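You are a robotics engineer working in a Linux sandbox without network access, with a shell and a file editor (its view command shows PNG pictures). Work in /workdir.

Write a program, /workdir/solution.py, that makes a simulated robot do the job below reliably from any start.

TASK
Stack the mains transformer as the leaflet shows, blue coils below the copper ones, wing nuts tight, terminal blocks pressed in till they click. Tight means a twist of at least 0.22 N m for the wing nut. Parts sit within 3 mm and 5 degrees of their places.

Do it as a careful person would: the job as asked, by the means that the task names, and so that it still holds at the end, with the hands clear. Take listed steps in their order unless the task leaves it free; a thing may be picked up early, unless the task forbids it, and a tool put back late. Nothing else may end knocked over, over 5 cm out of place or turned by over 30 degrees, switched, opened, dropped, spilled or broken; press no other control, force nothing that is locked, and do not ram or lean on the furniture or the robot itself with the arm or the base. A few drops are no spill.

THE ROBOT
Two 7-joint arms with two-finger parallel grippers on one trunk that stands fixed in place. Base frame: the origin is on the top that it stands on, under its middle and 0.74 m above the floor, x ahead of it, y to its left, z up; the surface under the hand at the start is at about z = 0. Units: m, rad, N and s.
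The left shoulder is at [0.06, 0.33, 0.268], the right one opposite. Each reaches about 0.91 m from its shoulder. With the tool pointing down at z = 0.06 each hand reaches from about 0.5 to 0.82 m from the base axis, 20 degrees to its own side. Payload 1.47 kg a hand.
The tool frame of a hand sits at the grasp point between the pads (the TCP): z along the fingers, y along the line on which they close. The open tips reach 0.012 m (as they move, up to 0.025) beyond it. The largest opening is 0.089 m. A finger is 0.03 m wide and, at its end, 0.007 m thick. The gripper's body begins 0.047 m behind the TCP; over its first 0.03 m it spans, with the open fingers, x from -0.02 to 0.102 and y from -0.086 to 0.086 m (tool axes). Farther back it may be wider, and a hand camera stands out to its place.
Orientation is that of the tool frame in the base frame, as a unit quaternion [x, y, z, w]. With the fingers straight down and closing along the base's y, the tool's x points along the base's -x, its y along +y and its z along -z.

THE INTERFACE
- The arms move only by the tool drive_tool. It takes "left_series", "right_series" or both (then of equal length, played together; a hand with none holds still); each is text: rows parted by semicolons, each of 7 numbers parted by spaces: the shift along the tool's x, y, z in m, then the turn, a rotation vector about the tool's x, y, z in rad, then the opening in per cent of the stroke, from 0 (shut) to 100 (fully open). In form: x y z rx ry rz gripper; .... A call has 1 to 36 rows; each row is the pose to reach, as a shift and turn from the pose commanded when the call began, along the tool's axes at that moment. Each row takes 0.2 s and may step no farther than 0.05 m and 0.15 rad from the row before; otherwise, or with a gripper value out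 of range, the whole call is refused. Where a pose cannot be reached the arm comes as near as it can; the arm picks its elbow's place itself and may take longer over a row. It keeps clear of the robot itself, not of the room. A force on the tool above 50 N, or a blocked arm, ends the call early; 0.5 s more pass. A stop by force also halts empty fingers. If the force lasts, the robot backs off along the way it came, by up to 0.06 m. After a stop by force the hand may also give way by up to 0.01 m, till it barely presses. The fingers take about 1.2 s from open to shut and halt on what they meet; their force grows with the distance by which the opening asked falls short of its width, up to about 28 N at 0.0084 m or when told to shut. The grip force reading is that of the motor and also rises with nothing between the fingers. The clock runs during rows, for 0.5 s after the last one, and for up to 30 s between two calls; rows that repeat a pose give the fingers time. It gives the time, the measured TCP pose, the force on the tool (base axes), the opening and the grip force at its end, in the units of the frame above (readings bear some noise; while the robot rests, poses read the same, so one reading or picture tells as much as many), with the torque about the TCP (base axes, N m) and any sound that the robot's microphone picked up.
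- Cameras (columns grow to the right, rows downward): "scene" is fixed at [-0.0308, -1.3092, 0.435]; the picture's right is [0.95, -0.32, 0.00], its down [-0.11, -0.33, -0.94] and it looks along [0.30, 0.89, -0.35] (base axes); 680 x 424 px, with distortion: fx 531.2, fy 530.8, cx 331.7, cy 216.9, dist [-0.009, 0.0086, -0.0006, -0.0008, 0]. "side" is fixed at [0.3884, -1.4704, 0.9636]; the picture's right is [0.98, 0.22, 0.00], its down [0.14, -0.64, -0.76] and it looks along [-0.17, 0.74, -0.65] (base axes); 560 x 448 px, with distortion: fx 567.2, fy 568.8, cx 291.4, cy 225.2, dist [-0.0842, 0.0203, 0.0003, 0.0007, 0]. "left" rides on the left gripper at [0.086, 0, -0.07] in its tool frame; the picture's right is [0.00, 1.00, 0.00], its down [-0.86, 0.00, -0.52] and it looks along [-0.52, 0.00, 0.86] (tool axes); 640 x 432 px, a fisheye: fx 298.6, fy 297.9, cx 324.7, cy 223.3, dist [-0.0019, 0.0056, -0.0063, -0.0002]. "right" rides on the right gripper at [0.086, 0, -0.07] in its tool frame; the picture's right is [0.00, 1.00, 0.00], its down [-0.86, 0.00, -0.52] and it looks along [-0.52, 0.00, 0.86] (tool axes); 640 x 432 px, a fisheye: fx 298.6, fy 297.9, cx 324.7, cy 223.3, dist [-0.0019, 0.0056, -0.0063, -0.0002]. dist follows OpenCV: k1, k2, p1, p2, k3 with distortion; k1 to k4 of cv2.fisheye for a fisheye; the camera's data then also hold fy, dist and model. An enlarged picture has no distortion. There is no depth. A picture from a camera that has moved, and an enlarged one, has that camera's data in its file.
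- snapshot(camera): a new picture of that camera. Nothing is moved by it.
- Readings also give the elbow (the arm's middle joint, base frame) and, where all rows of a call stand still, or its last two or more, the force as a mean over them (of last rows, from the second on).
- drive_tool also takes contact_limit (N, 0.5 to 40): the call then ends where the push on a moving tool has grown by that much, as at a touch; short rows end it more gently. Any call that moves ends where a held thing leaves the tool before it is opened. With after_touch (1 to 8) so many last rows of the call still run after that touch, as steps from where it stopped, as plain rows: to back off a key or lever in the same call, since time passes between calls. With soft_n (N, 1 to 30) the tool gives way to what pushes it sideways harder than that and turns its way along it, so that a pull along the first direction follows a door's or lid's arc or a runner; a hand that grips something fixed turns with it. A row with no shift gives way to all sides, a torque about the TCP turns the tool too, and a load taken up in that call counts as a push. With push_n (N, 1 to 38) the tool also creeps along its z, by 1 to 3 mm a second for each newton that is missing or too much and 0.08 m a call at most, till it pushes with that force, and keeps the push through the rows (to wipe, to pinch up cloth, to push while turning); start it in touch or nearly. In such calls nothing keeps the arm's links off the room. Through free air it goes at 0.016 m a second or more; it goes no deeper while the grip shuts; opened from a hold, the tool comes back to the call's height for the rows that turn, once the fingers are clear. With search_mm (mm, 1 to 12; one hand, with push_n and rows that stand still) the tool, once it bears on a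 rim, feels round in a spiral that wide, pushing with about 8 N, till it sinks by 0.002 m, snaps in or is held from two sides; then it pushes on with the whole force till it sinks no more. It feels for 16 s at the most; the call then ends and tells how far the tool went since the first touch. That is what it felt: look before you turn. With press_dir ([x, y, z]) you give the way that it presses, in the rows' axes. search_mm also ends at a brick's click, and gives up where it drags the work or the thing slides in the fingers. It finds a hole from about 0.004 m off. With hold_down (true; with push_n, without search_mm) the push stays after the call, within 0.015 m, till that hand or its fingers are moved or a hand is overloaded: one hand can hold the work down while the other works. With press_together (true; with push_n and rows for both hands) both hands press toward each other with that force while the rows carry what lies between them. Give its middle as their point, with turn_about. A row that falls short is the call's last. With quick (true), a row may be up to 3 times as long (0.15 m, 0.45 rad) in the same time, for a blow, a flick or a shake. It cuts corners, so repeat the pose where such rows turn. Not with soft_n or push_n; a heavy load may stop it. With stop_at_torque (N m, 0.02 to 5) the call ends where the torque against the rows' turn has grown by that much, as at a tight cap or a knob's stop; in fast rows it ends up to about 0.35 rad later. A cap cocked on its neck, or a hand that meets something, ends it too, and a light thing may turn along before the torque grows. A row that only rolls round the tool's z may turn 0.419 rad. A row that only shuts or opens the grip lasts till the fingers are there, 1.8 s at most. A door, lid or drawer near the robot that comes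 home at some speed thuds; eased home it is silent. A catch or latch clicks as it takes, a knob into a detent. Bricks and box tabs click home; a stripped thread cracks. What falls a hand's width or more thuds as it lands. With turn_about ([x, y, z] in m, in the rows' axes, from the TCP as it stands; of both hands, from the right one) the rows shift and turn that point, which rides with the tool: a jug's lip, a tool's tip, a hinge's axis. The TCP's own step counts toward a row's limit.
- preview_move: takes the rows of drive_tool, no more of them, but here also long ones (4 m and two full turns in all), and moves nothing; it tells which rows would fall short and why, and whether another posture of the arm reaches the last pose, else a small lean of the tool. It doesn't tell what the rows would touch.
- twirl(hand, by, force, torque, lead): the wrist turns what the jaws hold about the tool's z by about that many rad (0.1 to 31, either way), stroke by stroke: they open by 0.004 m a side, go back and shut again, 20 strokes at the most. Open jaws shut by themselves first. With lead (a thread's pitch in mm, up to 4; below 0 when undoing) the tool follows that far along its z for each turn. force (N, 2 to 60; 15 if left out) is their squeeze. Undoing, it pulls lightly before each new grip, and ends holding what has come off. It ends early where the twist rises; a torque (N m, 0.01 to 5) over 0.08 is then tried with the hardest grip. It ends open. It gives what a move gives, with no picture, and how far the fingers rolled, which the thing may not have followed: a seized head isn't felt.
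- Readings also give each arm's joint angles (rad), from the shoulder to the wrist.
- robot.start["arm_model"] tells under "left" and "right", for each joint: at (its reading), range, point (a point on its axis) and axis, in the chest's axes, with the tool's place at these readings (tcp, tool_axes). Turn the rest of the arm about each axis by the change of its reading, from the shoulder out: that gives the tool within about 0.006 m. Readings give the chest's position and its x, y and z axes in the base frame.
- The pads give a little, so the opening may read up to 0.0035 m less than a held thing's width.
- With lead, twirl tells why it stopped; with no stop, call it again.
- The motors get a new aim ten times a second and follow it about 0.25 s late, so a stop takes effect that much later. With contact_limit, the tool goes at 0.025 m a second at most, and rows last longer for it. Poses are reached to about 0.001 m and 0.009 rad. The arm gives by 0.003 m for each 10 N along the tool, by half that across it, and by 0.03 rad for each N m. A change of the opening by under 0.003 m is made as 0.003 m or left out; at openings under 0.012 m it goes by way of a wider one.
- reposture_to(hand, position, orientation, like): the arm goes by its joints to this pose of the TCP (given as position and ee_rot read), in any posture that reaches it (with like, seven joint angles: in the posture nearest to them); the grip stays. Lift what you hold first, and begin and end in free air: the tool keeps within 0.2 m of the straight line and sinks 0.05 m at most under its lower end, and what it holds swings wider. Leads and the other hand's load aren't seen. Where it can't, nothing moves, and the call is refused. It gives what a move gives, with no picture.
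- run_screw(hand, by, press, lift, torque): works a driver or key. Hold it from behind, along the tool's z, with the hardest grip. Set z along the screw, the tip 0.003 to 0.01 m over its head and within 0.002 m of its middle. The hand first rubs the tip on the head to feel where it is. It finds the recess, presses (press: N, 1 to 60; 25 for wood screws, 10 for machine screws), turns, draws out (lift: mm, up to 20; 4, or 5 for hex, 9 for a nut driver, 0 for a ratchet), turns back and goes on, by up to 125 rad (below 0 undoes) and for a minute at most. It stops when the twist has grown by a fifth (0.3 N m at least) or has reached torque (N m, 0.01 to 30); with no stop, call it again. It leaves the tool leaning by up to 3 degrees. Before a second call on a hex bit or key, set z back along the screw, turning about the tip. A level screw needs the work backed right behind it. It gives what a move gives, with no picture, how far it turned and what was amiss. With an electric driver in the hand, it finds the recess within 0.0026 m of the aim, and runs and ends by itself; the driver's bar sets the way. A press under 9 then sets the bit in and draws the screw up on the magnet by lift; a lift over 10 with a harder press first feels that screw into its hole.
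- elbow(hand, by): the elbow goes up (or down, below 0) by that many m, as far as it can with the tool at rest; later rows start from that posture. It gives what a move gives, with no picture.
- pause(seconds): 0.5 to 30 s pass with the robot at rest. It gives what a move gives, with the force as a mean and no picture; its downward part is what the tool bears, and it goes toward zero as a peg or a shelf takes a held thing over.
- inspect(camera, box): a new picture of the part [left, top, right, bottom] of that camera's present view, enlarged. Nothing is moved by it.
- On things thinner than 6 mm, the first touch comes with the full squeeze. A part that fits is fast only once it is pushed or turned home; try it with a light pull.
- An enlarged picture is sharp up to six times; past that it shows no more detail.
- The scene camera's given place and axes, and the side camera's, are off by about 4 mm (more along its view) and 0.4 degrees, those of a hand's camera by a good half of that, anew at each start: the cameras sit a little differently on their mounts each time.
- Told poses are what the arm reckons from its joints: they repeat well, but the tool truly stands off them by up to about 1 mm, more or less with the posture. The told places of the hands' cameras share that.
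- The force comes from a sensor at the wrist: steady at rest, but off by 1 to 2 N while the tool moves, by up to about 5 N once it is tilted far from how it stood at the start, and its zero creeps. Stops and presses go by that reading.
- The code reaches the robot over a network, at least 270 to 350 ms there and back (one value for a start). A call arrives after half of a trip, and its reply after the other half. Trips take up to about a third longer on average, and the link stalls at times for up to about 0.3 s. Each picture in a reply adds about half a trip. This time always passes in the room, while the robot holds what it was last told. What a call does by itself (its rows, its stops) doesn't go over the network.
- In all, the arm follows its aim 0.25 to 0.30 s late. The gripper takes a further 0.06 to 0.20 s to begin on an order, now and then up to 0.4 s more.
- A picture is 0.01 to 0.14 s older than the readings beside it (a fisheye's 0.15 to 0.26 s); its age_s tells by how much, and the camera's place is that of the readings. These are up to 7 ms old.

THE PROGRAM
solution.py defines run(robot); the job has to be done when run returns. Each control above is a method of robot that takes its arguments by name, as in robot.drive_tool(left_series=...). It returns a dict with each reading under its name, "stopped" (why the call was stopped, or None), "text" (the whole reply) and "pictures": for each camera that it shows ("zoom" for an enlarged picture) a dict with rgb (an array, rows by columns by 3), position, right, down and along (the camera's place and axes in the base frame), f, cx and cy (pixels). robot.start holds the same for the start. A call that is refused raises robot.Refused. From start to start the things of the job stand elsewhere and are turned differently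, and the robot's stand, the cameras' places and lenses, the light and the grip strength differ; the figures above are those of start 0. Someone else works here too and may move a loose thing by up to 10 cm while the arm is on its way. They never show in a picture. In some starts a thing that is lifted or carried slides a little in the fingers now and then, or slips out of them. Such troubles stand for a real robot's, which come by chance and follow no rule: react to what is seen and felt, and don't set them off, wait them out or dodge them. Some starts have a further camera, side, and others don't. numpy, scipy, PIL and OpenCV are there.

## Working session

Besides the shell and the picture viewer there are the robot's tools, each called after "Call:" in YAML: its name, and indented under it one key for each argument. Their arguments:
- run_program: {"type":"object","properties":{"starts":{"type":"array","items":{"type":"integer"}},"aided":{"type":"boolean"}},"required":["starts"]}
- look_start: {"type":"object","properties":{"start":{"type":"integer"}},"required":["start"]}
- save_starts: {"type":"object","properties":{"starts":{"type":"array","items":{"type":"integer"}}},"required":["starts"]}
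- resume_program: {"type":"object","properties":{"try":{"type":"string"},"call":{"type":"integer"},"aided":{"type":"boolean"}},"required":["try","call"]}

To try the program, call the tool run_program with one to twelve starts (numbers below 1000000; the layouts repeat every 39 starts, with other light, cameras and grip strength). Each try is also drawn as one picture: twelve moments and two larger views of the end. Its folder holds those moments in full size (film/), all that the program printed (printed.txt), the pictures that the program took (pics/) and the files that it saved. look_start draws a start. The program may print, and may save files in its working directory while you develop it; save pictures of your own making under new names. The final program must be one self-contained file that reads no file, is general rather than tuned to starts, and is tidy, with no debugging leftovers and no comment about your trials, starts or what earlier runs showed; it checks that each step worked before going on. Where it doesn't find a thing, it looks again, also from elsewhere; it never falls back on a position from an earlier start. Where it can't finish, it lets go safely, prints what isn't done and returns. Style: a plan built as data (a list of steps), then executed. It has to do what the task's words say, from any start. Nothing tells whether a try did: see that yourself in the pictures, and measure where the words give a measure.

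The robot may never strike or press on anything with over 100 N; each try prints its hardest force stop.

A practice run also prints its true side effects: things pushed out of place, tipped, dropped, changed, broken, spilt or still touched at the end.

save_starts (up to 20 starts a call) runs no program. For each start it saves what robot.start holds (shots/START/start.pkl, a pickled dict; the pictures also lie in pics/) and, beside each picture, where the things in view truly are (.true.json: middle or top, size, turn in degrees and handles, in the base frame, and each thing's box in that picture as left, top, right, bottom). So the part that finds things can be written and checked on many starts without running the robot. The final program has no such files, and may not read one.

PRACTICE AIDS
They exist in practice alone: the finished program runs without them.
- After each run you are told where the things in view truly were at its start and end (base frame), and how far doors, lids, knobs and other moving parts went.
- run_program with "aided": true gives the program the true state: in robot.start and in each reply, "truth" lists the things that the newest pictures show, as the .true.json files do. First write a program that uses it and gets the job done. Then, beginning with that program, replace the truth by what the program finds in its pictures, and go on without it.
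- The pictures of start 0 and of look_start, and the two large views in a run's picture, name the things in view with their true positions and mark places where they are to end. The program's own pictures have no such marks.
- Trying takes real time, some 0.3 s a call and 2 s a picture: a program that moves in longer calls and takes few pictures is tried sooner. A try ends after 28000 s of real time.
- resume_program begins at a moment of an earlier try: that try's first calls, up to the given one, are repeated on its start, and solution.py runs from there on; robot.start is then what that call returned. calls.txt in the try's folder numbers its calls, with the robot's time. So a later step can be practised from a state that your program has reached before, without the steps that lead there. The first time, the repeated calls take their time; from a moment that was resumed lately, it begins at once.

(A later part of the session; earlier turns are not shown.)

```bash
cd /workdir && sed -n 280,320p src/c_vision.py; cat src/e_bench.py src/f_planner.py
```

```text
    edges = edges[~hidden_by(shape.solids, eye, edges[:, :3], 0.45 * MM)]
    points, tangents = to_world(pose, edges[:, :3]), edges[:, 3:] @ pose[:3, :3].T
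    level = (abs(points[:, 2] - lying.level) < 2.5 * MM) & (abs(tangents[:, 2]) < 0.5)
    half = math.ceil(np.linalg.norm(points[level, :2], axis=1).max() / cell) + 1
    kernel = np.zeros((2 * half + 1, 2 * half + 1, 3), np.float32)
    columns, rows = np.rint(points[level, :2] / cell + half).astype(int).T
    np.add.at(kernel[..., :2], (rows, columns), doubled(unit(tangents[level, :2])) / level.sum())
    columns, rows = np.rint(lying.face @ turn(Z, heading)[:2, :2].T / cell + half).astype(int).T
    np.add.at(kernel[..., 2], (rows, columns), 0.5 / len(rows))
    return kernel


def detect(kind, lying, floor, picture, area, others, count):
    """Likely poses of a kind lying on a floor, from its upper face; area is x, y from and to."""
    shape = SHAPES[kind]
    cell = float(np.clip(shape.radius / 25, 1.4 * MM, 3 * MM))
    margin = shape.radius + 2 * cell
    xs, ys = (np.arange(area[k] - margin, area[k + 2] + margin, cell) for k in (X, Y))
    plane = np.dstack([*np.meshgrid(xs, ys), np.full((len(ys), len(xs)), floor + lying.level)])
    pixels = picture.project(plane)
    view = blurred(picture.balanced(pixels), 0.5)
    layers = np.dstack([edge_field(view, 1.0), colour_match(view, shape.colour) - 1])
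    layers[..., :2] *= 1 - sample(picture.explained(others), pixels)
    layers = np.where(picture.inside(pixels)[..., None], layers, (0, 0, -1)).astype(np.float32)
    best, headings = np.full(plane.shape[:2], -1.0), np.zeros(plane.shape[:2])
    for heading in np.arange(0, lying.period + 1e-6, min(2.2 * cell / shape.radius, 0.2)):
        kernel = face_template(shape, lying, heading, cell)
        scores = np.pad(cv2.matchTemplate(layers, kernel, cv2.TM_CCORR), len(kernel) // 2, constant_values=-1)
        headings[scores > best] = heading
        best = np.maximum(best, scores)
    best[(plane[..., :2] < area[:2]).any(2) | (plane[..., :2] > area[2:]).any(2)] = -1
    poses = []
    while len(poses) < count and best.max() > 0.15:
        peak = np.unravel_index(best.argmax(), best.shape)
        best[np.linalg.norm(plane - plane[peak], axis=2) < max(0.012, 0.3 * shape.radius)] = -1
        pose = shift(*plane[peak][:2], floor) @ turn(Z, headings[peak]) @ lying.pose
        if all(distance_to(t.shape.solids, to_local(t.pose, pose[:3, 3])) > -1 * MM for t in others):
            poses.append(pose)
    return poses


# ---------------------------------------------------------------- what lies on the bench

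# For each kind: how many there are, and the height (mm) of what it is laid out on.
KIT = {"board": (1, 0), "bar": (1, 12), "spacer": (4, 17), "blue coil": (2, 0), "copper coil": (2, 0),
       "sleeve": (2, 10), "washer": (2, 18), "yoke": (1, 0), "terminal": (2, 0), "nut": (2, 0)}
LANDMARKS = ("bar", "spacer", "blue coil")
BENCH_HALF_WIDTH = 0.56
FOUND_SUPPORT, FOUND_COLOUR = 0.4, 0.45


def overlap(one, other):
    return np.concatenate([np.maximum(one[:2], other[:2]), np.minimum(one[2:], other[2:])])


def square_about(pose, half):
    return np.concatenate([pose[:2, 3] - half, pose[:2, 3] + half])


def distinct(things):
    """The things by falling score, less those that lie within a better one."""
    kept = []
    for thing in sorted(things, key=lambda thing: -thing.score):
        if all(gap_between(thing.pose, other.pose) > min(thing.shape.radius, 20 * MM) for other in kept):
            kept.append(thing)
    return kept


class Bench:
    """The things that have been found, and where."""

    def __init__(self):
        self.things = [Thing("robot", np.eye(4))]
        self.fitted = {}        # the parts that are in place, with their seats
        self.room = Thing("room", np.eye(4))
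        self.area = np.array([-0.05, -1.05, 0.7, 0.7])

    def of_kind(self, kind):
        return [thing for thing in self.things if thing.kind == kind]

    def loose(self, kind):
        return [thing for thing in self.of_kind(kind) if thing not in self.fitted]

    def besides(self, *left_out):
        return [thing for thing in self.things if thing not in left_out]

    def obstacles(self, hand, *left_out):
        return self.besides(*left_out) + [self.room, Thing("parked arm", shift(hand.arm.base[0], -hand.arm.base[1]))]

    def floor_under(self, point):
        """The height of the highest low top of a holder under the point."""
        column = np.array([(point[0], point[1], z) for z in np.arange(40, -1, -1) * MM])
        gaps = np.min([distance_to(thing.shape.solids, to_local(thing.pose, column))
                       for thing in self.things if not thing.shape.grips], 0)
        return float(column[gaps < 0.5 * MM, 2].max(initial=0.0))

    def judged(self, kind, pose, picture):
        pose = refine(SHAPES[kind], pose, [picture], self.things, reach=3 * MM)
        return Thing(kind, pose, support(SHAPES[kind], pose, [picture], self.things))

    def candidates(self, kind, lying, floor, picture, area):
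        """Things of the kind that the picture bears out, lying on the floor or on a holder above it."""
        shape, eye = SHAPES[kind], picture.camera[:3, 3]
        for pose in detect(kind, lying, floor, picture, area, self.things, 8):
            rise = self.floor_under(pose[:3, 3]) if shape.grips and not floor else 0
            pose = shift(*(eye - pose[:3, 3]) * rise / (eye[2] - pose[2, 3])) @ pose
            if face_colour(shape, lying, pose, [picture], self.things) > FOUND_COLOUR / 2:
                thing = self.judged(kind, pose, picture)
                if thing.score > FOUND_SUPPORT and face_colour(shape, lying, thing.pose, [picture],
                                                               self.things) > FOUND_COLOUR:
                    yield thing

    def find(self, kind, count, pictures, area, ways):
        """Adds the likeliest things of the kind; ways are pairs of a rest and a floor."""
        found = []
        for picture in pictures if count else []:
            seen = overlap(overlap(area, picture.footprint()), picture.camera[1, 3] + np.array([-9, -0.22, 9, 0.22]))
            if min(seen[2:] - seen[:2]) > 0.02:
                found += [thing for way in ways for thing in self.candidates(kind, *way, picture, seen)]
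        found = distinct(found)[:count + 4]
        for thing in found:
            views = [self.judged(kind, thing.pose, picture).score for picture in pictures
                     if picture.shows(thing, self.things)]
            thing.score = float(np.mean([thing.score, *views]))
        found = [thing for thing in distinct(found)[:count] if thing.score > FOUND_SUPPORT]
        self.things += found
        return found

    def find_core(self, pictures):
        if not self.find("core", 1, pictures, self.area, [(SHAPES["core"].rests[0], 0.0)]):
            return False
        middle = self.of_kind("core")[0].pose[1, 3]
        self.room.pose = shift(y=middle)
        self.area[1::2] = middle - BENCH_HALF_WIDTH, middle + BENCH_HALF_WIDTH
        shape = SHAPES["leaflet"]
        near = [picture for picture in pictures if abs(picture.camera[1, 3] - middle) < 0.45]
        pose = sweep(shape, shift(0.54, middle) @ shape.rests[0].pose, near, [], (0.06, 0.25, 0, 0, 0, 0.14), 6 * MM)
        self.things.append(Thing("leaflet", refine(shape, pose, near, [], ON_TOP, reach=8 * MM)))
        return True

    def find_kit(self, kinds, pictures):
        """Looks for what is missing of the kinds, as they are laid out; tells whether all are there now."""
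        for kind in kinds:
            shape, (count, floor) = SHAPES[kind], KIT[kind]
            for thing in self.find(kind, count - len(self.of_kind(kind)), pictures, self.area,
                                   [(shape.rests[0], floor * MM)]):
                if shape.holder:
                    self.things.append(Thing(shape.holder, raised(thing.pose, -thing.pose[2, 3])))
            for board in self.of_kind("board"):
                if sum(to_local(board.pose, washer.pose[:3, 3])[1] for washer in self.of_kind("washer")) > 0:
                    board.pose = board.pose @ turn(Z, math.pi)
        return all(len(self.of_kind(kind)) == KIT[kind][0] for kind in kinds)

    def free_spots(self, thing, near):
        """Bare places on the bench for the thing, spread out, the best first."""
        xs, ys = np.arange(0.14, 0.52, 0.02), np.arange(self.area[1] + 0.1, self.area[3] - 0.1, 0.02)
        points = np.array(list(itertools.product(xs, ys, [5 * MM])))
        room = np.min([distance_to(t.shape.solids, to_local(t.pose, points)) for t in self.besides(thing)], 0)
        room -= thing.shape.radius
        cost = np.linalg.norm(points[:, :2] - near, axis=1) + 5 * np.clip(0.06 - room, 0, None)
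        cost[room < 15 * MM] = np.inf
        while np.isfinite(cost.min()):
            best = points[cost.argmin()]
            cost[np.linalg.norm(points - best, axis=1) < 0.09] = np.inf
            yield shift(best[0], best[1])


# ---------------------------------------------------------------- choosing grips and routes

LEANS = (math.radians(-32), math.radians(62))
FINGER_ROOM, LET_GO_ROOM = 6 * MM, 3 * MM       # between a pad and the part, going in and coming out
PAD_HALF_WIDTH, TIP_CLEAR = 15.5 * MM, 0.7 * MM
LOOK_HEIGHT = 70 * MM
EXTRA_LEG, GOOD_ROUTE = 1.5, 2.0


@dataclass(eq=False)
class Grip:
    tool: np.ndarray        # in the part's frame
    width: float
    cost: float


@dataclass(eq=False)
class Seat:
    """Where a part is to go. It is lowered the last rise over or into the holder."""
    pose: np.ndarray        # in the frame of the holder, or of the base if there is none
    holder: Thing = None
    rise: float = 0.0
    leans: tuple = LEANS

    @property
    def place(self):
        return self.holder.pose @ self.pose if self.holder else self.pose


@dataclass(eq=False)
class Leg:
    hand: Hand
    grip: Grip
    seat: Seat
    last: bool


def undersides(shape, standing=False):
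    """The shape's resting poses, one for each side that it can lie on."""
    poses = [lying.pose @ same for lying in shape.rests if lying.stands or not standing for same in shape.alike]
    return list({tuple(np.round(pose[2], 4) + 0.0): pose for pose in poses[::-1]}.values())


def floor_of(shape, pose):
    """The height of what the thing rests on."""
    return pose[2, 3] - max(undersides(shape), key=lambda side: side[2, :3] @ pose[2, :3])[2, 3]


def rolled_poses(shape, pose):
    """The pose, and those of the rests that the thing can roll into from it."""
    poses = [pose]
    for side in undersides(shape):
        up = pose[:3, :3] @ side[2, :3]
        if 0.1 < math.acos(np.clip(up[Z], -1, 1)) < 0.7:
            tipped = Rotation.align_vectors([(0, 0, 1)], [up])[0].as_matrix()
            poses.append(make_pose(tipped @ pose[:3, :3], pose[:3, 3]))
    return poses


def best_cover(patch, floors):
    """Where the middle of the pads' tip goes (tool x, z) to cover the patch best, clear of the floors."""
    tips = np.dstack(np.meshgrid(np.arange(-16, 16.1, 1), np.arange(-8, 16.1, 0.25))).reshape(-1, 2) * MM
    tips += patch.mean(0)
    for down, depth in floors:
        tips = tips[tips @ down + PAD_HALF_WIDTH * abs(down[0]) <= depth + 1e-6]
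    if not len(tips):
        return None, 0.0
    offset = patch - tips[:, None]
    inside = np.minimum(PAD_HALF_WIDTH - abs(offset[..., 0]), -offset[..., 1])
    cover = np.clip(inside / (3.5 * MM), 0, 1).mean(1)
    best = np.argmax(cover - 2 * abs(tips[:, 0] - patch[:, 0].mean()) - tips[:, 1])
    return tips[best], float(cover[best])


@functools.cache
def grips_of(kind):
    """All ways to hold a part with the closing axis level and the tips clear of what it lies on."""
    shape, grips = SHAPES[kind], {}
    sides = undersides(shape)
    for (axis, width, patch), sign, angle in itertools.product(shape.grips, (1, -1), np.arange(24) * math.pi / 12):
        ahead = np.eye(3)[Z if abs(axis[Z]) < 0.5 else Y]
        frame = make_pose(np.stack([np.cross(sign * axis, ahead), sign * axis, ahead], 1), (0, 0, 0)) @ turn(Y, angle)
        floors = [(-(side @ frame)[2, ::2], side[2, 3]) for side in sides
                  if abs((side @ frame)[2, 1]) < 0.01 and LEANS[0] < lean_of(side @ frame) < LEANS[1]]
        for dips in itertools.product({-TIP_CLEAR, shape.dip or -TIP_CLEAR}, repeat=len(floors)) if floors else []:
            tip, cover = best_cover(to_local(frame, patch)[:, ::2],
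                                    [(down, depth + dip) for (down, depth), dip in zip(floors, dips)])
            if cover > 0.12:
                tool = frame @ shift(tip[0], 0, tip[1] - tip_reach(width))
                balls = moved_balls(tool, hand_balls(width + 2 * FINGER_ROOM))
                if clearance(balls, [Thing(kind, np.eye(4))]) > 2 * MM:
                    grips[np.round(tool, 5).tobytes()] = Grip(tool, width, 2.5 * (1 - cover))
    return list(grips.values())


class Planner:
    """Finds the hand, the grip and the stops by which a part gets to its seat."""

    def __init__(self, bench, hands):
        self.bench, self.hands = bench, hands
        self.failed = []        # hands and the tool poses at which they had no luck

    def tool_costs(self, hand, tools, width, thing, floor, rise, placing):
        """What speaks against working at the tool poses, coming down from above (inf: impossible)."""
        joints, costs = hand.arm.solve(tools)
        for other, tool in self.failed:
            if other is hand:
                costs += 2 * (np.linalg.norm((tools - tool)[:, :3] * (0.1, 0.1, 0.1, 1), axis=(1, 2)) < 0.045)
        good = np.flatnonzero(np.isfinite(costs))
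        if len(good):
            tools, top = tools[good], rise + (LOOK_HEIGHT / 2 if placing else LOOK_HEIGHT)
            obstacles = self.bench.obstacles(hand, thing)
            room = LET_GO_ROOM if placing else FINGER_ROOM
            balls = moved_balls(tools, np.vstack([tip_balls(width), hand_balls(width + 2 * room)]))
            balls = np.hstack([balls, hand.arm.link_balls(joints[good])]) + (0, 0, thing.shape.dip * placing, 0)
            under = clearance(balls, obstacles, below=floor + 1.5 * MM)
            beside = np.min([clearance(balls + (0, 0, height, 0), obstacles, above=floor + 1.5 * MM)
                             for height in np.linspace(0, top, 2 + int(top / 0.025))], 0)
            costs[good] += (0.5 * hand.arm.solve(raised(tools, top))[1] + 1.8 * abs(lean_of(tools))
                            + np.clip(1 - beside / (12 * MM), 0, 1))
            costs[good[(under < -0.6 * MM) | (beside < 1.5 * MM)]] = np.inf
        return costs

    def costs(self, thing, poses, placing, rise=0.0, allowed=LEANS):
        """Costs by pose, hand and grip of taking the thing from, or putting it in, each of the poses."""
        grips = grips_of(thing.kind)
        widths = np.array([grip.width for grip in grips])
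        tools = np.array(poses)[:, None] @ np.array([grip.tool for grip in grips])
        leans = lean_of(tools)
        usable = (abs(tools[..., 2, 1]) < 0.12) & (leans > allowed[0] - 0.03) & (leans < allowed[1] + 0.03)
        floor = floor_of(thing.shape, poses[0])
        costs = np.full((len(self.hands), *usable.shape), np.inf)
        for width in set(widths[usable.any(0)]):
            chosen = usable & (widths == width)
            _, first, back = np.unique(np.round(tools[chosen] + 1e-7, 4), axis=0, return_index=True, return_inverse=True)
            for k, hand in enumerate(self.hands):
                costs[k, chosen] = self.tool_costs(hand, tools[chosen][first], width, thing, floor, rise,
                                                   placing)[back.ravel()]
        return costs.swapaxes(0, 1) + [grip.cost / 2 for grip in grips]

    def stops(self, thing, seat):
        """Groups of seats in which the thing could wait for another grip, the likeliest first."""
        for board in self.bench.of_kind("board") if thing.kind == "terminal" else []:
            for side in (1, -1):
                slot = shift(0, side * 35 * MM, BOARD_TOP + 8 * MM)
                if clearance(np.r_[(board.pose @ slot)[:3, 3], 0.02][None], self.bench.besides(board, thing)) > 0:
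                    yield [Seat(slot @ turn(Z, angle), board, 7 * MM) for angle in (0, math.pi)]
        halfway = (thing.pose[:2, 3] + 2 * seat.place[:2, 3]) / 3
        for spot in itertools.islice(self.bench.free_spots(thing, halfway), 12):
            yield [Seat(spot @ turn(Z, k * math.pi / 6) @ side) for side in undersides(thing.shape, True)
                   for k in range(12)]

    def leg(self, thing, costs, seat, last):
        hand, grip = np.unravel_index(costs.argmin(), costs.shape)
        return Leg(self.hands[hand], grips_of(thing.kind)[grip], seat, last)

    def first_leg(self, thing, seat):
        """The first leg of the cheapest route, of up to three legs, from where the thing is to the seat."""
        start = self.costs(thing, [thing.pose], False)[0]
        seats = [replace(seat, pose=seat.pose @ same)
                 for same in (symmetries(12) if thing.shape.spins else thing.shape.alike)]
        ends = self.costs(thing, [each.place for each in seats], True, seat.rise, seat.leans)
        direct = (start + ends).min((1, 2))
        best, leg = direct.min(), self.leg(thing, start + ends[direct.argmin()], seats[direct.argmin()], True)
        firsts, lasts = [], []
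        for count, group in enumerate(self.stops(thing, seat)):
            if best < GOOD_ROUTE + 1.5 * count or np.isinf(start).all() or np.isinf(ends).all():
                break
            poses = [stop.place for stop in group]
            settled = [max(rolled_poses(thing.shape, pose), key=lambda each: abs(each[2, X])) for pose in poses]
            for stop, put, take in zip(group, self.costs(thing, poses, True, group[0].rise),
                                       self.costs(thing, settled, False)):
                firsts.append(((start + put).min() + EXTRA_LEG, stop, start + put, take))
                lasts.append(((take + ends.min(0)).min(), stop, put))
            firsts, lasts = ([entry for entry in entries if np.isfinite(entry[0])] for entries in (firsts, lasts))
            for there, stop, costs, take in sorted(firsts, key=lambda entry: entry[0])[:60]:
                onward = min([(take + ends.min(0)).min()]
                             + [(take + put).min() + EXTRA_LEG + rest_cost
                                for rest_cost, _, put in sorted(lasts, key=lambda entry: entry[0])[:30]])
                if there + onward < best:
                    best, leg = there + onward, self.leg(thing, costs, stop, False)
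        if np.isinf(best):
            raise GiveUp(f"no hand can bring the {thing.kind} to its place")
        return leg

    def turning_hand(self, place):
        """The hand that is most at ease pointing straight down on the place."""
        def cost(hand):
            tool = tool_pose(place[:3, 3], polar(place, hand.arm.base)[1])
            return hand.arm.solve(np.array([raised(tool, 0.02), raised(tool, 0.07)]))[1].sum() - 0.5 * hand.calibrated
        return min(self.hands, key=cost)

    def way_out(self, leg):
        """A leg that sets the hand's load down with the grip that it has."""
        thing = leg.hand.load
        for group in self.stops(thing, leg.seat):
            costs = self.costs(thing, [stop.place for stop in group], True, group[0].rise)
            costs = costs[:, self.hands.index(leg.hand), grips_of(thing.kind).index(leg.grip)]
            if np.isfinite(costs.min()):
                return replace(leg, seat=group[costs.argmin()], last=False)
        raise GiveUp(f"there is no room to set the {thing.kind} down")

    def path(self, hand, end, onward=()):
        """A swing of the wrist round the arm's base, high enough above all things, to the end pose."""
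        balls, obstacles = hand.balls(), self.bench.obstacles(hand, hand.load)
        paths = []
        for bulge in (0.0, -0.08, 0.08, -0.16, 0.16, -0.28):
            poses = hand.arc_to(end, bulge)
            count, shares = len(poses), np.linspace(0, 1, len(poses))
            spread = moved_balls(poses, balls)
            lowest = (spread[..., 2] - spread[..., 3]).min(1)
            lifts = np.maximum(0.12 - lowest, 0) if count > 3 else np.zeros(count)
            margins = np.clip(np.minimum(shares, 1 - shares) * count * 6 * MM, 1 * MM, 18 * MM)
            for _ in range(16):
                spread = moved_balls(np.array([raised(*pair) for pair in zip(poses, lifts)]), balls)
                blocked = clearance(spread, obstacles) < margins
                lifts += 0.02 * blocked
                if not blocked.any():
                    break
            heights = np.pad(poses[:, 2, 3] + lifts, 1, mode="edge")
            poses[:, 2, 3] = np.max([heights[:-2], heights[1:-1], heights[2:]], 0)
            joints, costs = hand.arm.solve(poses[1:])
            if not blocked.any() and clearance(hand.arm.link_balls(joints), obstacles[:-1]).min() > 0:
                paths.append((min(costs.max(), 9) + 10 * lifts.max() + 2 * abs(bulge), [*poses, end]))
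                if paths[-1][0] < 1.2:
                    break
        for _, poses in sorted(paths, key=lambda entry: entry[0]):
            if hand.would_reach([*poses, *onward]):
                return poses
        return None
```

```bash
cd /workdir && cat src/g_worker.py src/h_plan.py
```

```text
# ---------------------------------------------------------------- working with the hands

SEEN_SUPPORT, GOOD_SUPPORT = 0.6, 0.8
SIDE_STEP = 45 * MM
ON_STUD = np.array([0.5 * MM, 0.5 * MM, 3 * MM, 0.01, 0.01, 0.1])
PITCH, WINGS_BELOW_TCP, WING_ROOM = 1.25 * MM, 28.2 * MM, 48 * MM
STROKE_END, FAST_ROLL, TIGHT = 1.3, 0.4, 0.36
NUT_DOWN, STROKES_A_NUT = (BAR_TOP + 3 + 10.5) * MM, 36
AS_GRIPPED = np.array([1 * MM, 0.4 * MM, 0.15 * MM, 0.008, 0.008, 0.008])
SLID = np.array([2 * MM, 0.4 * MM, 2 * MM, 0.012, 0.08, 0.012])
CLICK_PUSH, LEGS_A_PART = 26, 14
SHALLOW_GRIP = 0.6      # for a grip that costs more, the finger tips feel for the floor
STANDING = np.array([1.5 * MM, 1.5 * MM, 0.7 * MM, 0.003, 0.003, 0.02])
FEELERS = MM * np.array([(0, 0), (1, 0), (-1, 0), (0, 1), (0, -1), (1.2, 1.2), (-1.2, 1.2), (-1.2, -1.2), (1.2, -1.2)])
# Hand, place of the TCP and heading for pictures of the bench; the second round looks from elsewhere.
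SURVEYS = [[("left", 0.33, 0.17, 0), ("left", 0.36, 0.4, 0), ("right", 0.33, -0.8, 0), ("right", 0.33, -0.55, 0),
            ("right", 0.36, -0.3, 0), ("right", 0.33, -0.05, 0)],
           [("right", x, y, heading) for x, heading in ((0.22, -QUARTER), (0.45, QUARTER))
            for y in (-0.75, -0.52, -0.15, 0.02)]
           + [("left", x, y, heading) for x, heading in ((0.22, -QUARTER), (0.45, QUARTER)) for y in (0.15, 0.5)]]


class Worker:
    def __init__(self, robot):
        self.robot, self.bench = robot, Bench()
        self.hands = {name: Hand(robot, name) for name in ("right", "left")}
        self.planner = Planner(self.bench, list(self.hands.values()))
        self.parked = set()

    # ---- getting about

    def travel(self, hand, pose, onward=()):
        for other in self.hands.values():
            if other is not hand:
                self.park(other)
        self.swing(hand, pose, onward)

    def swing(self, hand, pose, onward=()):
        """Goes to the pose, in a posture from which the poses onward can be reached too."""
        self.parked.discard(hand)
        if np.linalg.norm(to_twist(inverse(hand.pose) @ pose) * (1, 1, 1, 0.1, 0.1, 0.1)) < 12 * MM:
            return hand.follow([pose])
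        for straighten in (False, True):
            if straighten:
                self.straighten(hand)
            path = self.planner.path(hand, pose, onward)
            if path:
                with contextlib.suppress(OutOfReach):
                    return hand.follow(path)
        raise OutOfReach(f"the {hand.name} arm finds no way there")

    def straighten(self, hand):
        """Rises, and puts the arm back in its plain posture."""
        radius, bearing = polar(hand.pose @ shift(z=-WRIST), hand.arm.base)[:2]
        plain = from_polar((np.clip(radius, 0.32, 0.42), bearing, 0.4, 0, 0), hand.arm.base)
        for height in (0.24, 0.36):
            with contextlib.suppress(OutOfReach):
                hand.follow([shift(*(plain - hand.aim)[:2, 3] * (height > 0.3) / 2, max(height - hand.aim[2, 3], 0))
                             @ hand.aim])
        if hand.pose[2, 3] > 0.25:
            with contextlib.suppress(self.robot.Refused):
                hand.read(self.robot.reposture_to(
                    hand=hand.name, position=plain[:3, 3].tolist(), like=hand.arm.solve(plain[None])[0][0].tolist(),
                    orientation=Rotation.from_matrix(plain[:3, :3]).as_quat().tolist()))

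    def park(self, hand):
        if hand not in self.parked:
            self.swing(hand, from_polar((0.34, math.copysign(1.2, hand.arm.base[1]), 0.36, 0, 0), hand.arm.base))
            self.parked.add(hand)

    # ---- looking

    def survey(self, stations):
        pictures = []
        for name, x, y, heading in stations:
            if self.bench.area[1] - 0.15 < y < self.bench.area[3] + 0.15:
                with contextlib.suppress(Trouble):
                    self.travel(self.hands[name], tool_pose((x, y, 0.38), heading, 0.26))
                    pictures.append(self.hands[name].snapshot())
        return pictures

    def find_kinds(self, kinds, pictures):
        """Finds the core and the things of the kinds, adding rounds of pictures until none is missing."""
        bench = self.bench
        bench.things = bench.of_kind("robot")
        for count, stations in enumerate(SURVEYS, 1):
            if len(pictures) < count:
                pictures.append(self.survey(stations))
            views = sum(pictures[:count], [])
            if (bench.of_kind("core") or bench.find_core(views)) and bench.find_kit(kinds, views):
                break
        if not bench.of_kind("core"):
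            raise GiveUp("the core is not to be seen")

    def find_everything(self):
        """Finds the large things, fits the cameras' mounts on them, and then finds all things anew."""
        pictures = []
        self.find_kinds(LANDMARKS, pictures)
        for hand in self.hands.values():
            self.calibrate(hand)
        self.find_kinds(KIT, pictures)

    def calibrate(self, hand):
        """Fits the camera's mount to views of one thing from several sides."""
        def awkwardness(thing):
            return abs(polar(thing.pose, hand.arm.base)[0] - 0.42) - 2 * thing.shape.radius

        things = sorted((thing for thing in self.bench.besides(*self.bench.fitted)
                         if thing.kind in ("core", *LANDMARKS)), key=awkwardness)
        for thing in things[:2]:
            bearing, middle = polar(thing.pose, hand.arm.base)[1], thing.pose[:3, 3]
            poses = np.array([tool_pose((*middle[:2], height), bearing - twist, lean) for twist, lean, height in
                              ((-2.0, 0, 0.21), (-0.7, 0.45, 0.21), (0.6, 0, 0.33), (1.9, -0.15, 0.21))])
            poses = poses[np.isfinite(hand.arm.solve(poses)[1])]
            if hand.calibrated or len(poses) < 3:
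                continue
            pictures, others = [], self.bench.besides(thing)
            for pose in poses:
                with contextlib.suppress(Trouble):
                    self.travel(hand, pose)
                    pictures.append(hand.zoom(middle + (0, 0, 0.03), 2.2 * thing.shape.radius + 0.02))
            if len(pictures) > 2:
                pose = fit_mount(thing, pictures, others)
                hand.calibrated = min(support(thing.shape, pose, [each], others) for each in pictures) > SEEN_SUPPORT
                thing.pose, hand.mount_error = (pose, hand.mount_error) if hand.calibrated else (thing.pose, np.eye(4))

    def measure(self, thing, pictures, play, axes=np.eye(3), spans=None):
        """Fits the thing anew, and tells whether the pictures bear it out."""
        shape, others = thing.shape, self.bench.besides(thing)
        starts = [thing.pose, sweep(shape, thing.pose, pictures, others, spans, 1.2 * MM, axes)]
        poses = [refine(shape, start, pictures, others, play, axes, reach=1.5 * MM) for start in starts]
        scores = [support(shape, pose, pictures, others) for pose in poses]
        best = int(scores[1] > scores[0] + 0.02)
        thing.score = scores[best]
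        if thing.score > SEEN_SUPPORT:
            thing.pose = poses[best]
        return thing.score > SEEN_SUPPORT

    def look_at(self, hand, thing):
        """Measures a thing that lies free from close by, and tells whether it is there. It may have rolled."""
        picture = hand.zoom(thing.pose[:3, 3], 2 * thing.shape.radius + 0.03)
        spans = (7 * MM, 7 * MM, 0, 0, 0, 0.12 if len(thing.shape.alike) < 24 else 0)
        fits = []
        for thing.pose in rolled_poses(thing.shape, thing.pose):
            self.measure(thing, [picture], ON_TOP, spans=spans)
            fits.append((thing.score, thing.pose))
        thing.score, thing.pose = max(fits, key=lambda fit: fit[0])
        return thing.score > SEEN_SUPPORT

    def seek(self, kind, near=None):
        """Looks for one more thing of the kind: round a place first, then all over the bench."""
        ways = [(lying, floor) for lying in SHAPES[kind].rests for floor in {0.0, KIT[kind][1] * MM}]
        rounds = [(stations, self.bench.area) for stations in SURVEYS]
        if near is not None:
            hand = min(self.hands.values(), key=lambda each: gap_between(each.pose, near))
            radius, bearing = polar(near, hand.arm.base)[:2]
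            x, y = from_polar((np.clip(radius - 0.04, 0.28, 0.5), bearing, 0, 0, 0), hand.arm.base)[:2, 3]
            rounds.insert(0, ([(hand.name, x, y, bearing)], overlap(self.bench.area, square_about(near, 0.2))))
        for stations, area in rounds:
            for thing in self.bench.find(kind, 1, self.survey(stations), area, ways):
                return thing
        raise GiveUp(f"a {kind} is nowhere to be seen")

    def measure_load(self, hand):
        """Fits the load in the fingers. One picture tells its distance poorly, so that is left
        as it was gripped unless the load has plainly slid."""
        thing, others = hand.load, self.bench.besides(hand.load)
        thing.pose = gripped = hand.pose @ hand.gripped
        pictures = [hand.zoom(gripped[:3, 3], 2 * thing.shape.radius + 0.02)]
        sight = unit(gripped[:3, 3] - pictures[0].camera[:3, 3])
        across = unit(np.cross(hand.pose[:3, Y], sight))
        axes = np.stack([across, np.cross(sight, across), sight], 1)
        held = refine(thing.shape, gripped, pictures, others, AS_GRIPPED, axes, reach=1.5 * MM)
        score = support(thing.shape, held, pictures, others)
        for span in (2.4 * MM, 12 * MM):
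            if self.measure(thing, pictures, SLID, hand.pose[:3, :3], (span, 0, span, 0, 30 * span, 0)) and (
                    max(score, thing.score) > GOOD_SUPPORT):
                break
        slide = np.linalg.norm([*(thing.pose - gripped)[:3, 3] @ axes * (1, 0, 0.4),
                                angle_between(thing.pose, gripped) * thing.shape.radius * 0.7])
        if max(score, thing.score) < SEEN_SUPPORT:
            raise Trouble(f"the {thing.kind} is not seen in the fingers")
        if slide > 1.3 * MM and thing.score > score:
            hand.gripped = inverse(hand.pose) @ thing.pose
        else:
            thing.pose = held
        hand.in_hand = inverse(hand.pose) @ thing.pose

    def measure_holder(self, holder, pictures):
        """Fits what a part goes onto. It stands level, but each arm sees it a little differently."""
        fitted, before = self.bench.fitted, holder.pose
        level = fitted[holder].pose[2, 3] if holder in fitted else 0.0
        holder.pose = shift(*before[:2, 3], level) @ turn(Z, math.atan2(before[1, 0], before[0, 0]))
        if not any(self.measure(holder, pictures, STANDING, spans=(span, span, 0, 0, 0, 6 * span))
                   for span in (3.6 * MM, 15 * MM)):
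            raise Trouble(f"the {holder.kind} is not seen where it was")
        for thing, seat in fitted.items():
            if seat.holder is holder:
                thing.pose = holder.pose @ inverse(before) @ thing.pose

    # ---- taking and putting

    def take(self, thing, leg):
        hand, width = leg.hand, leg.grip.width
        self.calibrate(hand)
        hand.asked = width + 2 * FINGER_ROOM
        planned = thing.pose @ leg.grip.tool
        self.travel(hand, raised(planned, LOOK_HEIGHT), [raised(planned, LOOK_HEIGHT / 2), planned])
        if not self.look_at(hand, thing):
            raise Lost(f"the {thing.kind} is not where it was")
        grasp = thing.pose @ leg.grip.tool
        if gap_between(grasp, planned) > 7 * MM or angle_between(grasp, planned) > 0.12:
            raise Replan(f"the {thing.kind} lies a little differently")
        hand.follow([raised(grasp, 45 * MM)])
        short = hand.lower(raised(grasp, 4 * MM), 3, 3 * MM) + 4 * MM
        if short < 6 * MM:
            tips_clear = clearance(moved_balls(grasp, tip_balls(width)), self.bench.obstacles(hand, thing))
            feel = 4 * MM * (leg.grip.cost > SHALLOW_GRIP and tips_clear < 1.5 * MM)
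            short = hand.lower(raised(grasp, -feel), 2, 1 * MM - feel / 8) - feel
        if short > 2.5 * MM:
            hand.rise(LOOK_HEIGHT - short)
            raise Trouble(f"the fingers met something beside the {thing.kind}")
        hand.set_fingers(0)
        if abs(hand.opening - width + 1 * MM) > 2.5 * MM:
            hand.set_fingers(width + 2 * FINGER_ROOM)
            hand.rise(LOOK_HEIGHT)
            raise Trouble(f"the fingers did not close on the {thing.kind}")
        hand.load, hand.held_width, hand.in_hand = thing, width, inverse(hand.pose) @ thing.pose
        hand.in_hand = make_pose(inverse(leg.grip.tool)[:3, :3], hand.in_hand[:3, 3])
        hand.in_hand[1, 3] = inverse(leg.grip.tool)[1, 3]
        hand.gripped = hand.in_hand
        hand.rise(max(40 * MM, thing.sunk + 10 * MM))

    @staticmethod
    def viewpoint(hand, seat, back, side):
        """A tool pose above the seat, to one side and drawn back about so far, that is within reach."""
        tool = seat.place @ inverse(hand.in_hand)
        height = max(seat.rise + LOOK_HEIGHT / 2, STUD_TOP * MM + 0.03 - seat.place[2, 3])
        tool = raised(tool, max(height * (seat.holder.kind != "board"), 0.045))
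        ahead, across = unit(np.cross(tool[:3, Y], (0, 0, -1))), tool[:3, Y]
        back += 0.11 * max(math.sin(lean_of(tool)), 0) ** 2
        poses = np.array([shift(*(side * share * SIDE_STEP * across - (back - less) * ahead)) @ tool
                          for less in (0, 0.03, -0.03, 0.06, back) for share in (1, 0.5)] + [tool])
        return poses[np.isfinite(hand.arm.solve(poses)[1]).argmax()]

    def align(self, hand, seat):
        """Brings the load just above its seat. What it goes onto is first seen from both sides."""
        holder, views, long = seat.holder, [], hand.load.shape.radius > 0.07
        if holder:
            for back, side in [(0, 1), (0.11, 1), (0.11, -1), (0, -1)] if long else [(0.03, 1), (0.03, -1)]:
                self.travel(hand, self.viewpoint(hand, seat, back, side))
                views.append(hand.zoom(seat.place[:3, 3] + (0, 0, seat.rise / 2), 0.22 if long else 0.16))
            self.measure_holder(holder, views)
            self.measure_load(hand)
        for height in (LOOK_HEIGHT / 2,) * (not holder) + (5 * MM,) * 3:
            tool = seat.place @ inverse(hand.in_hand)
            self.travel(hand, raised(tool, seat.rise + height), [raised(tool, seat.rise / 2), tool])
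            expected = inverse(seat.place) @ hand.load.pose
            self.measure_load(hand)
            if holder and not long:
                self.measure_holder(holder, [*views, hand.zoom(seat.place[:3, 3] + (0, 0, seat.rise / 2), 0.16)])
            change = to_twist(inverse(expected) @ inverse(seat.place) @ hand.load.pose)
            if height < 10 * MM and np.linalg.norm(change * (1, 1, 1, 0.03, 0.03, 0.03)) < 1.2 * MM:
                return

    def enter(self, hand, seat):
        """Starts the load over or into its holder, feeling round where it bears on the rim."""
        started = max(seat.rise - 6 * MM, hand.load.shape.dip)
        for x, y in FEELERS:
            tool = shift(x, y) @ seat.place @ inverse(hand.in_hand)
            if x or y:
                hand.follow([raised(tool, seat.rise + 2 * MM)])
            if hand.sink(raised(tool, started), 6, 1 * MM) < 1.7 * MM:
                return tool
        hand.rise(LOOK_HEIGHT / 2)
        raise Trouble(f"the {hand.load.kind} does not fit onto the {seat.holder.kind}")

    def put(self, leg, slack=None):
        """Lowers the load into its seat. It may be let go slack above it, where the finger tips touch first."""
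        hand, seat, thing = leg.hand, leg.seat, leg.hand.load
        self.align(hand, seat)
        tool = self.enter(hand, seat) if seat.rise > 6 * MM else seat.place @ inverse(hand.in_hand)
        if seat.rise > 12 * MM:
            hand.sink(raised(tool, 5 * MM), 7, 4 * MM)
        short = hand.sink(raised(tool, -1.5 * MM), 3, 1 * MM) - 1.5 * MM
        if short > (slack or thing.shape.dip + 3 * MM):
            raise Trouble(f"the {thing.kind} stops short of its seat")
        self.let_go(leg)

    def let_go(self, leg):
        """Opens the fingers and rises, then sees where the part has come to lie."""
        hand, seat, thing = leg.hand, leg.seat, leg.hand.load
        hand.load, thing.pose, thing.sunk = None, seat.place, seat.rise
        hand.set_fingers(leg.grip.width + 2 * LET_GO_ROOM)
        hand.rise(seat.rise + LOOK_HEIGHT / 2)
        hand.set_fingers(leg.grip.width + 4 * FINGER_ROOM)
        if self.look_at(hand, thing) and leg.last and not seat.rise and (
                gap_between(thing.pose, seat.place) > 2 * MM or angle_between(thing.pose, seat.place) > 0.05):
            raise Replan(f"the {thing.kind} sits beside its place")

    def screw(self, leg):
        """Sets the nut on the end of its stud, and runs it down."""
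        nut = leg.hand.load
        self.put(leg, 3 * MM)
        self.tighten(nut, leg.seat)

    def tighten(self, nut, seat, snug=False):
        """Turns a nut by its wings, half a turn at a time, until it is down and bears the twist."""
        hand = self.planner.turning_hand(seat.place)
        self.calibrate(hand)
        bearing = polar(seat.place, hand.arm.base)[1]
        hand.asked = WING_ROOM
        self.travel(hand, raised(self.over_wings(nut, nut.pose[:3, 3], bearing), LOOK_HEIGHT / 2))
        self.measure_nut(hand, nut, seat)
        axis, tight = nut.pose[:3, 3], False
        for stroke in range(STROKES_A_NUT):
            starting = nut.pose[2, 3] > seat.place[2, 3] - 1.2 * PITCH
            grasp = self.over_wings(nut, axis, bearing)
            hand.follow([shift(*grasp[:3, 3] - hand.aim[:3, 3]) @ hand.aim])
            hand.roll(axis, wrapped(heading_of(hand.aim) - bearing) - wrapped(heading_of(grasp) - bearing), FAST_ROLL)
            hand.set_fingers(0)
            angle, sunk = wrapped(heading_of(grasp) - bearing) + STROKE_END, 0.0
            if starting:
                snug = hand.roll(axis, angle, FAST_ROLL, push_n=4 + min(stroke // 3, 5), stop_at_torque=0.15)
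            elif not snug:
                sunk = PITCH * angle / (2 * math.pi)
                snug = hand.roll(axis, angle, FAST_ROLL, sunk, stop_at_torque=0.12)
            if snug and nut.pose[2, 3] > NUT_DOWN + 2.5 * MM:
                hand.roll(axis, wrapped(heading_of(hand.aim) - bearing) - STROKE_END, FAST_ROLL / 2)
            elif snug:
                tight = self.twist(hand, axis)
            nut.pose = shift(*axis[:2], nut.pose[2, 3] - sunk * (not snug)) @ turn(Z, heading_of(hand.pose))
            force = hand.force
            hand.set_fingers(WING_ROOM)
            axis = axis + 0.1 * MM * (force - hand.force)
            if starting or snug or stroke % 3 == 0:
                self.measure_nut(hand, nut, seat)
            if tight:
                break
            snug = False
        hand.rise(LOOK_HEIGHT / 2)
        if not tight:
            raise GiveUp("the nut does not come tight")

    @staticmethod
    def twist(hand, axis):
        """Turns on in small steps, and tells whether the twist has come up to TIGHT."""
        for _ in range(12):
            hand.roll(axis, 0.08, 0.04)
            if hand.torque[Z] > TIGHT:
                return True
        return False

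    @staticmethod
    def over_wings(nut, axis, bearing):
        """The tool pose for pinching the wings' faces that leaves the wrist most room to turn on."""
        ahead = (math.atan2(nut.pose[1, 0], nut.pose[0, 0]) - bearing + STROKE_END - 0.5) % math.pi + 0.5
        return tool_pose((*axis[:2], nut.pose[2, 3] + WINGS_BELOW_TCP), bearing - STROKE_END + ahead)

    def measure_nut(self, hand, nut, seat):
        """Fits the nut on its stud; as its wings may lie in any direction, that is searched if need be."""
        picture = hand.zoom(nut.pose[:3, 3], 0.06)
        if not any(self.measure(nut, [picture], ON_STUD, spans=spans) for spans in (
                (0, 0, 3.6 * MM, 0, 0, 0.3), (2.4 * MM, 2.4 * MM, 6 * MM, 0, 0, QUARTER))) or (
                gap_between(nut.pose, seat.place) > 4 * MM):
            hand.rise(LOOK_HEIGHT / 2)
            raise Lost("the nut is not on its stud")

    def plug(self, leg):
        """Feels the terminal's pegs into their holes and presses until it clicks."""
        hand, seat, thing = leg.hand, leg.seat, leg.hand.load
        self.align(hand, seat)
        hand.heard = ""
        hand.lower(seat.place @ inverse(hand.in_hand), 2, 0.5 * MM)
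        hand.drive([hand.aim] * 3, push_n=CLICK_PUSH, search_mm=4)
        if not hand.clicked:
            self.measure_load(hand)
            if np.linalg.norm((thing.pose - seat.place)[:3, 3]) > 3.5 * MM:
                raise Trouble("the terminal's pegs did not find their holes")
        self.let_go(leg)
        if not hand.clicked:
            above = tool_pose(seat.place[:3, 3], heading_of(hand.pose)) @ shift(z=-tip_reach(0) - 9 * MM)
            hand.asked = 0
            hand.follow([raised(above, 25 * MM), raised(above, 10 * MM)])
            hand.lower(above, 3, 1 * MM)
            hand.drive([hand.aim] * 8, push_n=CLICK_PUSH + 6)
            hand.rise(LOOK_HEIGHT / 2)
        if not hand.clicked:
            raise Trouble("the terminal did not click")

    # ---- a step from start to end

    def deliver(self, leg, finish):
        """Brings the load into the leg's seat; after two tries it is set down for a new grip."""
        hand = leg.hand
        for _ in range(2):
            try:
                return finish(self, leg)
            except Trouble as trouble:
                if isinstance(trouble, Lost) or not hand.load:
                    raise
                print(f"{trouble}; trying again")
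                self.draw_back(hand, leg.seat)
        self.planner.failed += [(hand, leg.seat.place @ leg.grip.tool)] * 2
        self.put(self.planner.way_out(leg))
        raise Replan("a new grip is needed")

    def draw_back(self, hand, seat):
        if gap_between(hand.load.pose, seat.place) < 0.02:
            hand.rise(max(seat.place[2, 3] + seat.rise + LOOK_HEIGHT / 2 - hand.load.pose[2, 3], 2 * MM))

    def fit(self, kind, seat, finish):
        """Brings a part of the kind to the seat, with stops on the way where needed."""
        bench, thing, near = self.bench, None, None
        for _ in range(LEGS_A_PART):
            if thing is None:
                known = bench.loose(kind) if near is None else []
                thing = min(known, key=lambda t: gap_between(t.pose, seat.place)) if known else self.seek(kind, near)
            leg = self.planner.first_leg(thing, seat)
            try:
                self.take(thing, leg)
                self.deliver(leg, finish if leg.last else Worker.put)
            except Lost as trouble:
                print(f"{trouble}; looking for it")
                bench.things.remove(thing)
                leg.hand.load, thing, near = None, None, thing.pose
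            except Trouble as trouble:
                if leg.hand.load or isinstance(trouble, GiveUp):
                    raise
                if not isinstance(trouble, Replan):
                    self.planner.failed.append((leg.hand, thing.pose @ leg.grip.tool))
                print(f"{trouble}; trying again")
            else:
                if leg.last:
                    bench.fitted[thing] = seat
                    return
        raise GiveUp(f"the {kind} did not get to its place")

    def retighten(self):
        """Tries the nuts again, since tightening one may ease the other."""
        for nut, seat in self.bench.fitted.items():
            if nut.kind == "nut":
                self.tighten(nut, seat, snug=True)

    def withdraw(self):
        """Sets down what is still held, and takes the hands out of the way."""
        for hand in self.hands.values():
            with contextlib.suppress(Trouble, self.robot.Refused):
                if hand.load:
                    hand.lower(raised(hand.aim, -hand.load.pose[2, 3]), 3, 4 * MM)
                    hand.load = None
                    hand.set_fingers(hand.held_width + 2 * FINGER_ROOM)
                    hand.rise(LOOK_HEIGHT)
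            with contextlib.suppress(Trouble, self.robot.Refused):
                self.park(hand)


# ---------------------------------------------------------------- the leaflet's steps

@dataclass
class Fit:
    """Bring a part to its seat."""
    kind: str
    x: float            # the part's middle along its holder (mm)
    z: float            # and its height (mm)
    rise: float         # how far it is lowered over its leg or stud (mm)
    finish: callable = Worker.put
    holder: str = "core"
    leans: tuple = LEANS

    def __call__(self, worker):
        holder = worker.bench.of_kind(self.holder)[0]
        worker.fit(self.kind, Seat(shift(self.x * MM, 0, self.z * MM), holder, self.rise * MM, self.leans), self.finish)


def pair(kind, x, bottom, height, over):
    return [(kind, Fit(kind, side * x, bottom + height / 2, over - bottom)) for side in (1, -1)]


PLAN = [
    ("finding the parts", Worker.find_everything),
    *pair("spacer", LEG, PLATE_TOP, 6, LEG_TOP),
    *pair("blue coil", LEG, PLATE_TOP + 6, 28, LEG_TOP),
    *pair("spacer", LEG, PLATE_TOP + 34, 6, LEG_TOP),
    *pair("copper coil", LEG, PLATE_TOP + 40, 28, LEG_TOP),
    ("yoke", Fit("yoke", 0, LEG_TOP + 12, 0)),
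    *pair("sleeve", STUD, COLLAR_TOP, 94, STUD_TOP),
    ("bar", Fit("bar", 0, BAR_TOP - 4, STUD_TOP - BAR_TOP + 8)),
    *pair("washer", STUD, BAR_TOP, 3, STUD_TOP),
    *(("nut", Fit("nut", side * STUD, STUD_TOP + 6.3, 4.2, Worker.screw, leans=(LEANS[0], QUARTER)))
      for side in (1, -1)),
    ("tightening the nuts", Worker.retighten),
    *(("terminal", Fit("terminal", side * SOCKET, 4 + 8, 7, Worker.plug, "bar", (0, 0))) for side in (1, -1)),
]


def run(robot):
    worker, done = Worker(robot), 0
    try:
        for _, step in PLAN:
            step(worker)
            done += 1
    except (Trouble, robot.Refused) as trouble:
        print(f"Stopped: {trouble}. Not done: {', '.join(name for name, _ in PLAN[done:])}.")
    worker.withdraw()
```

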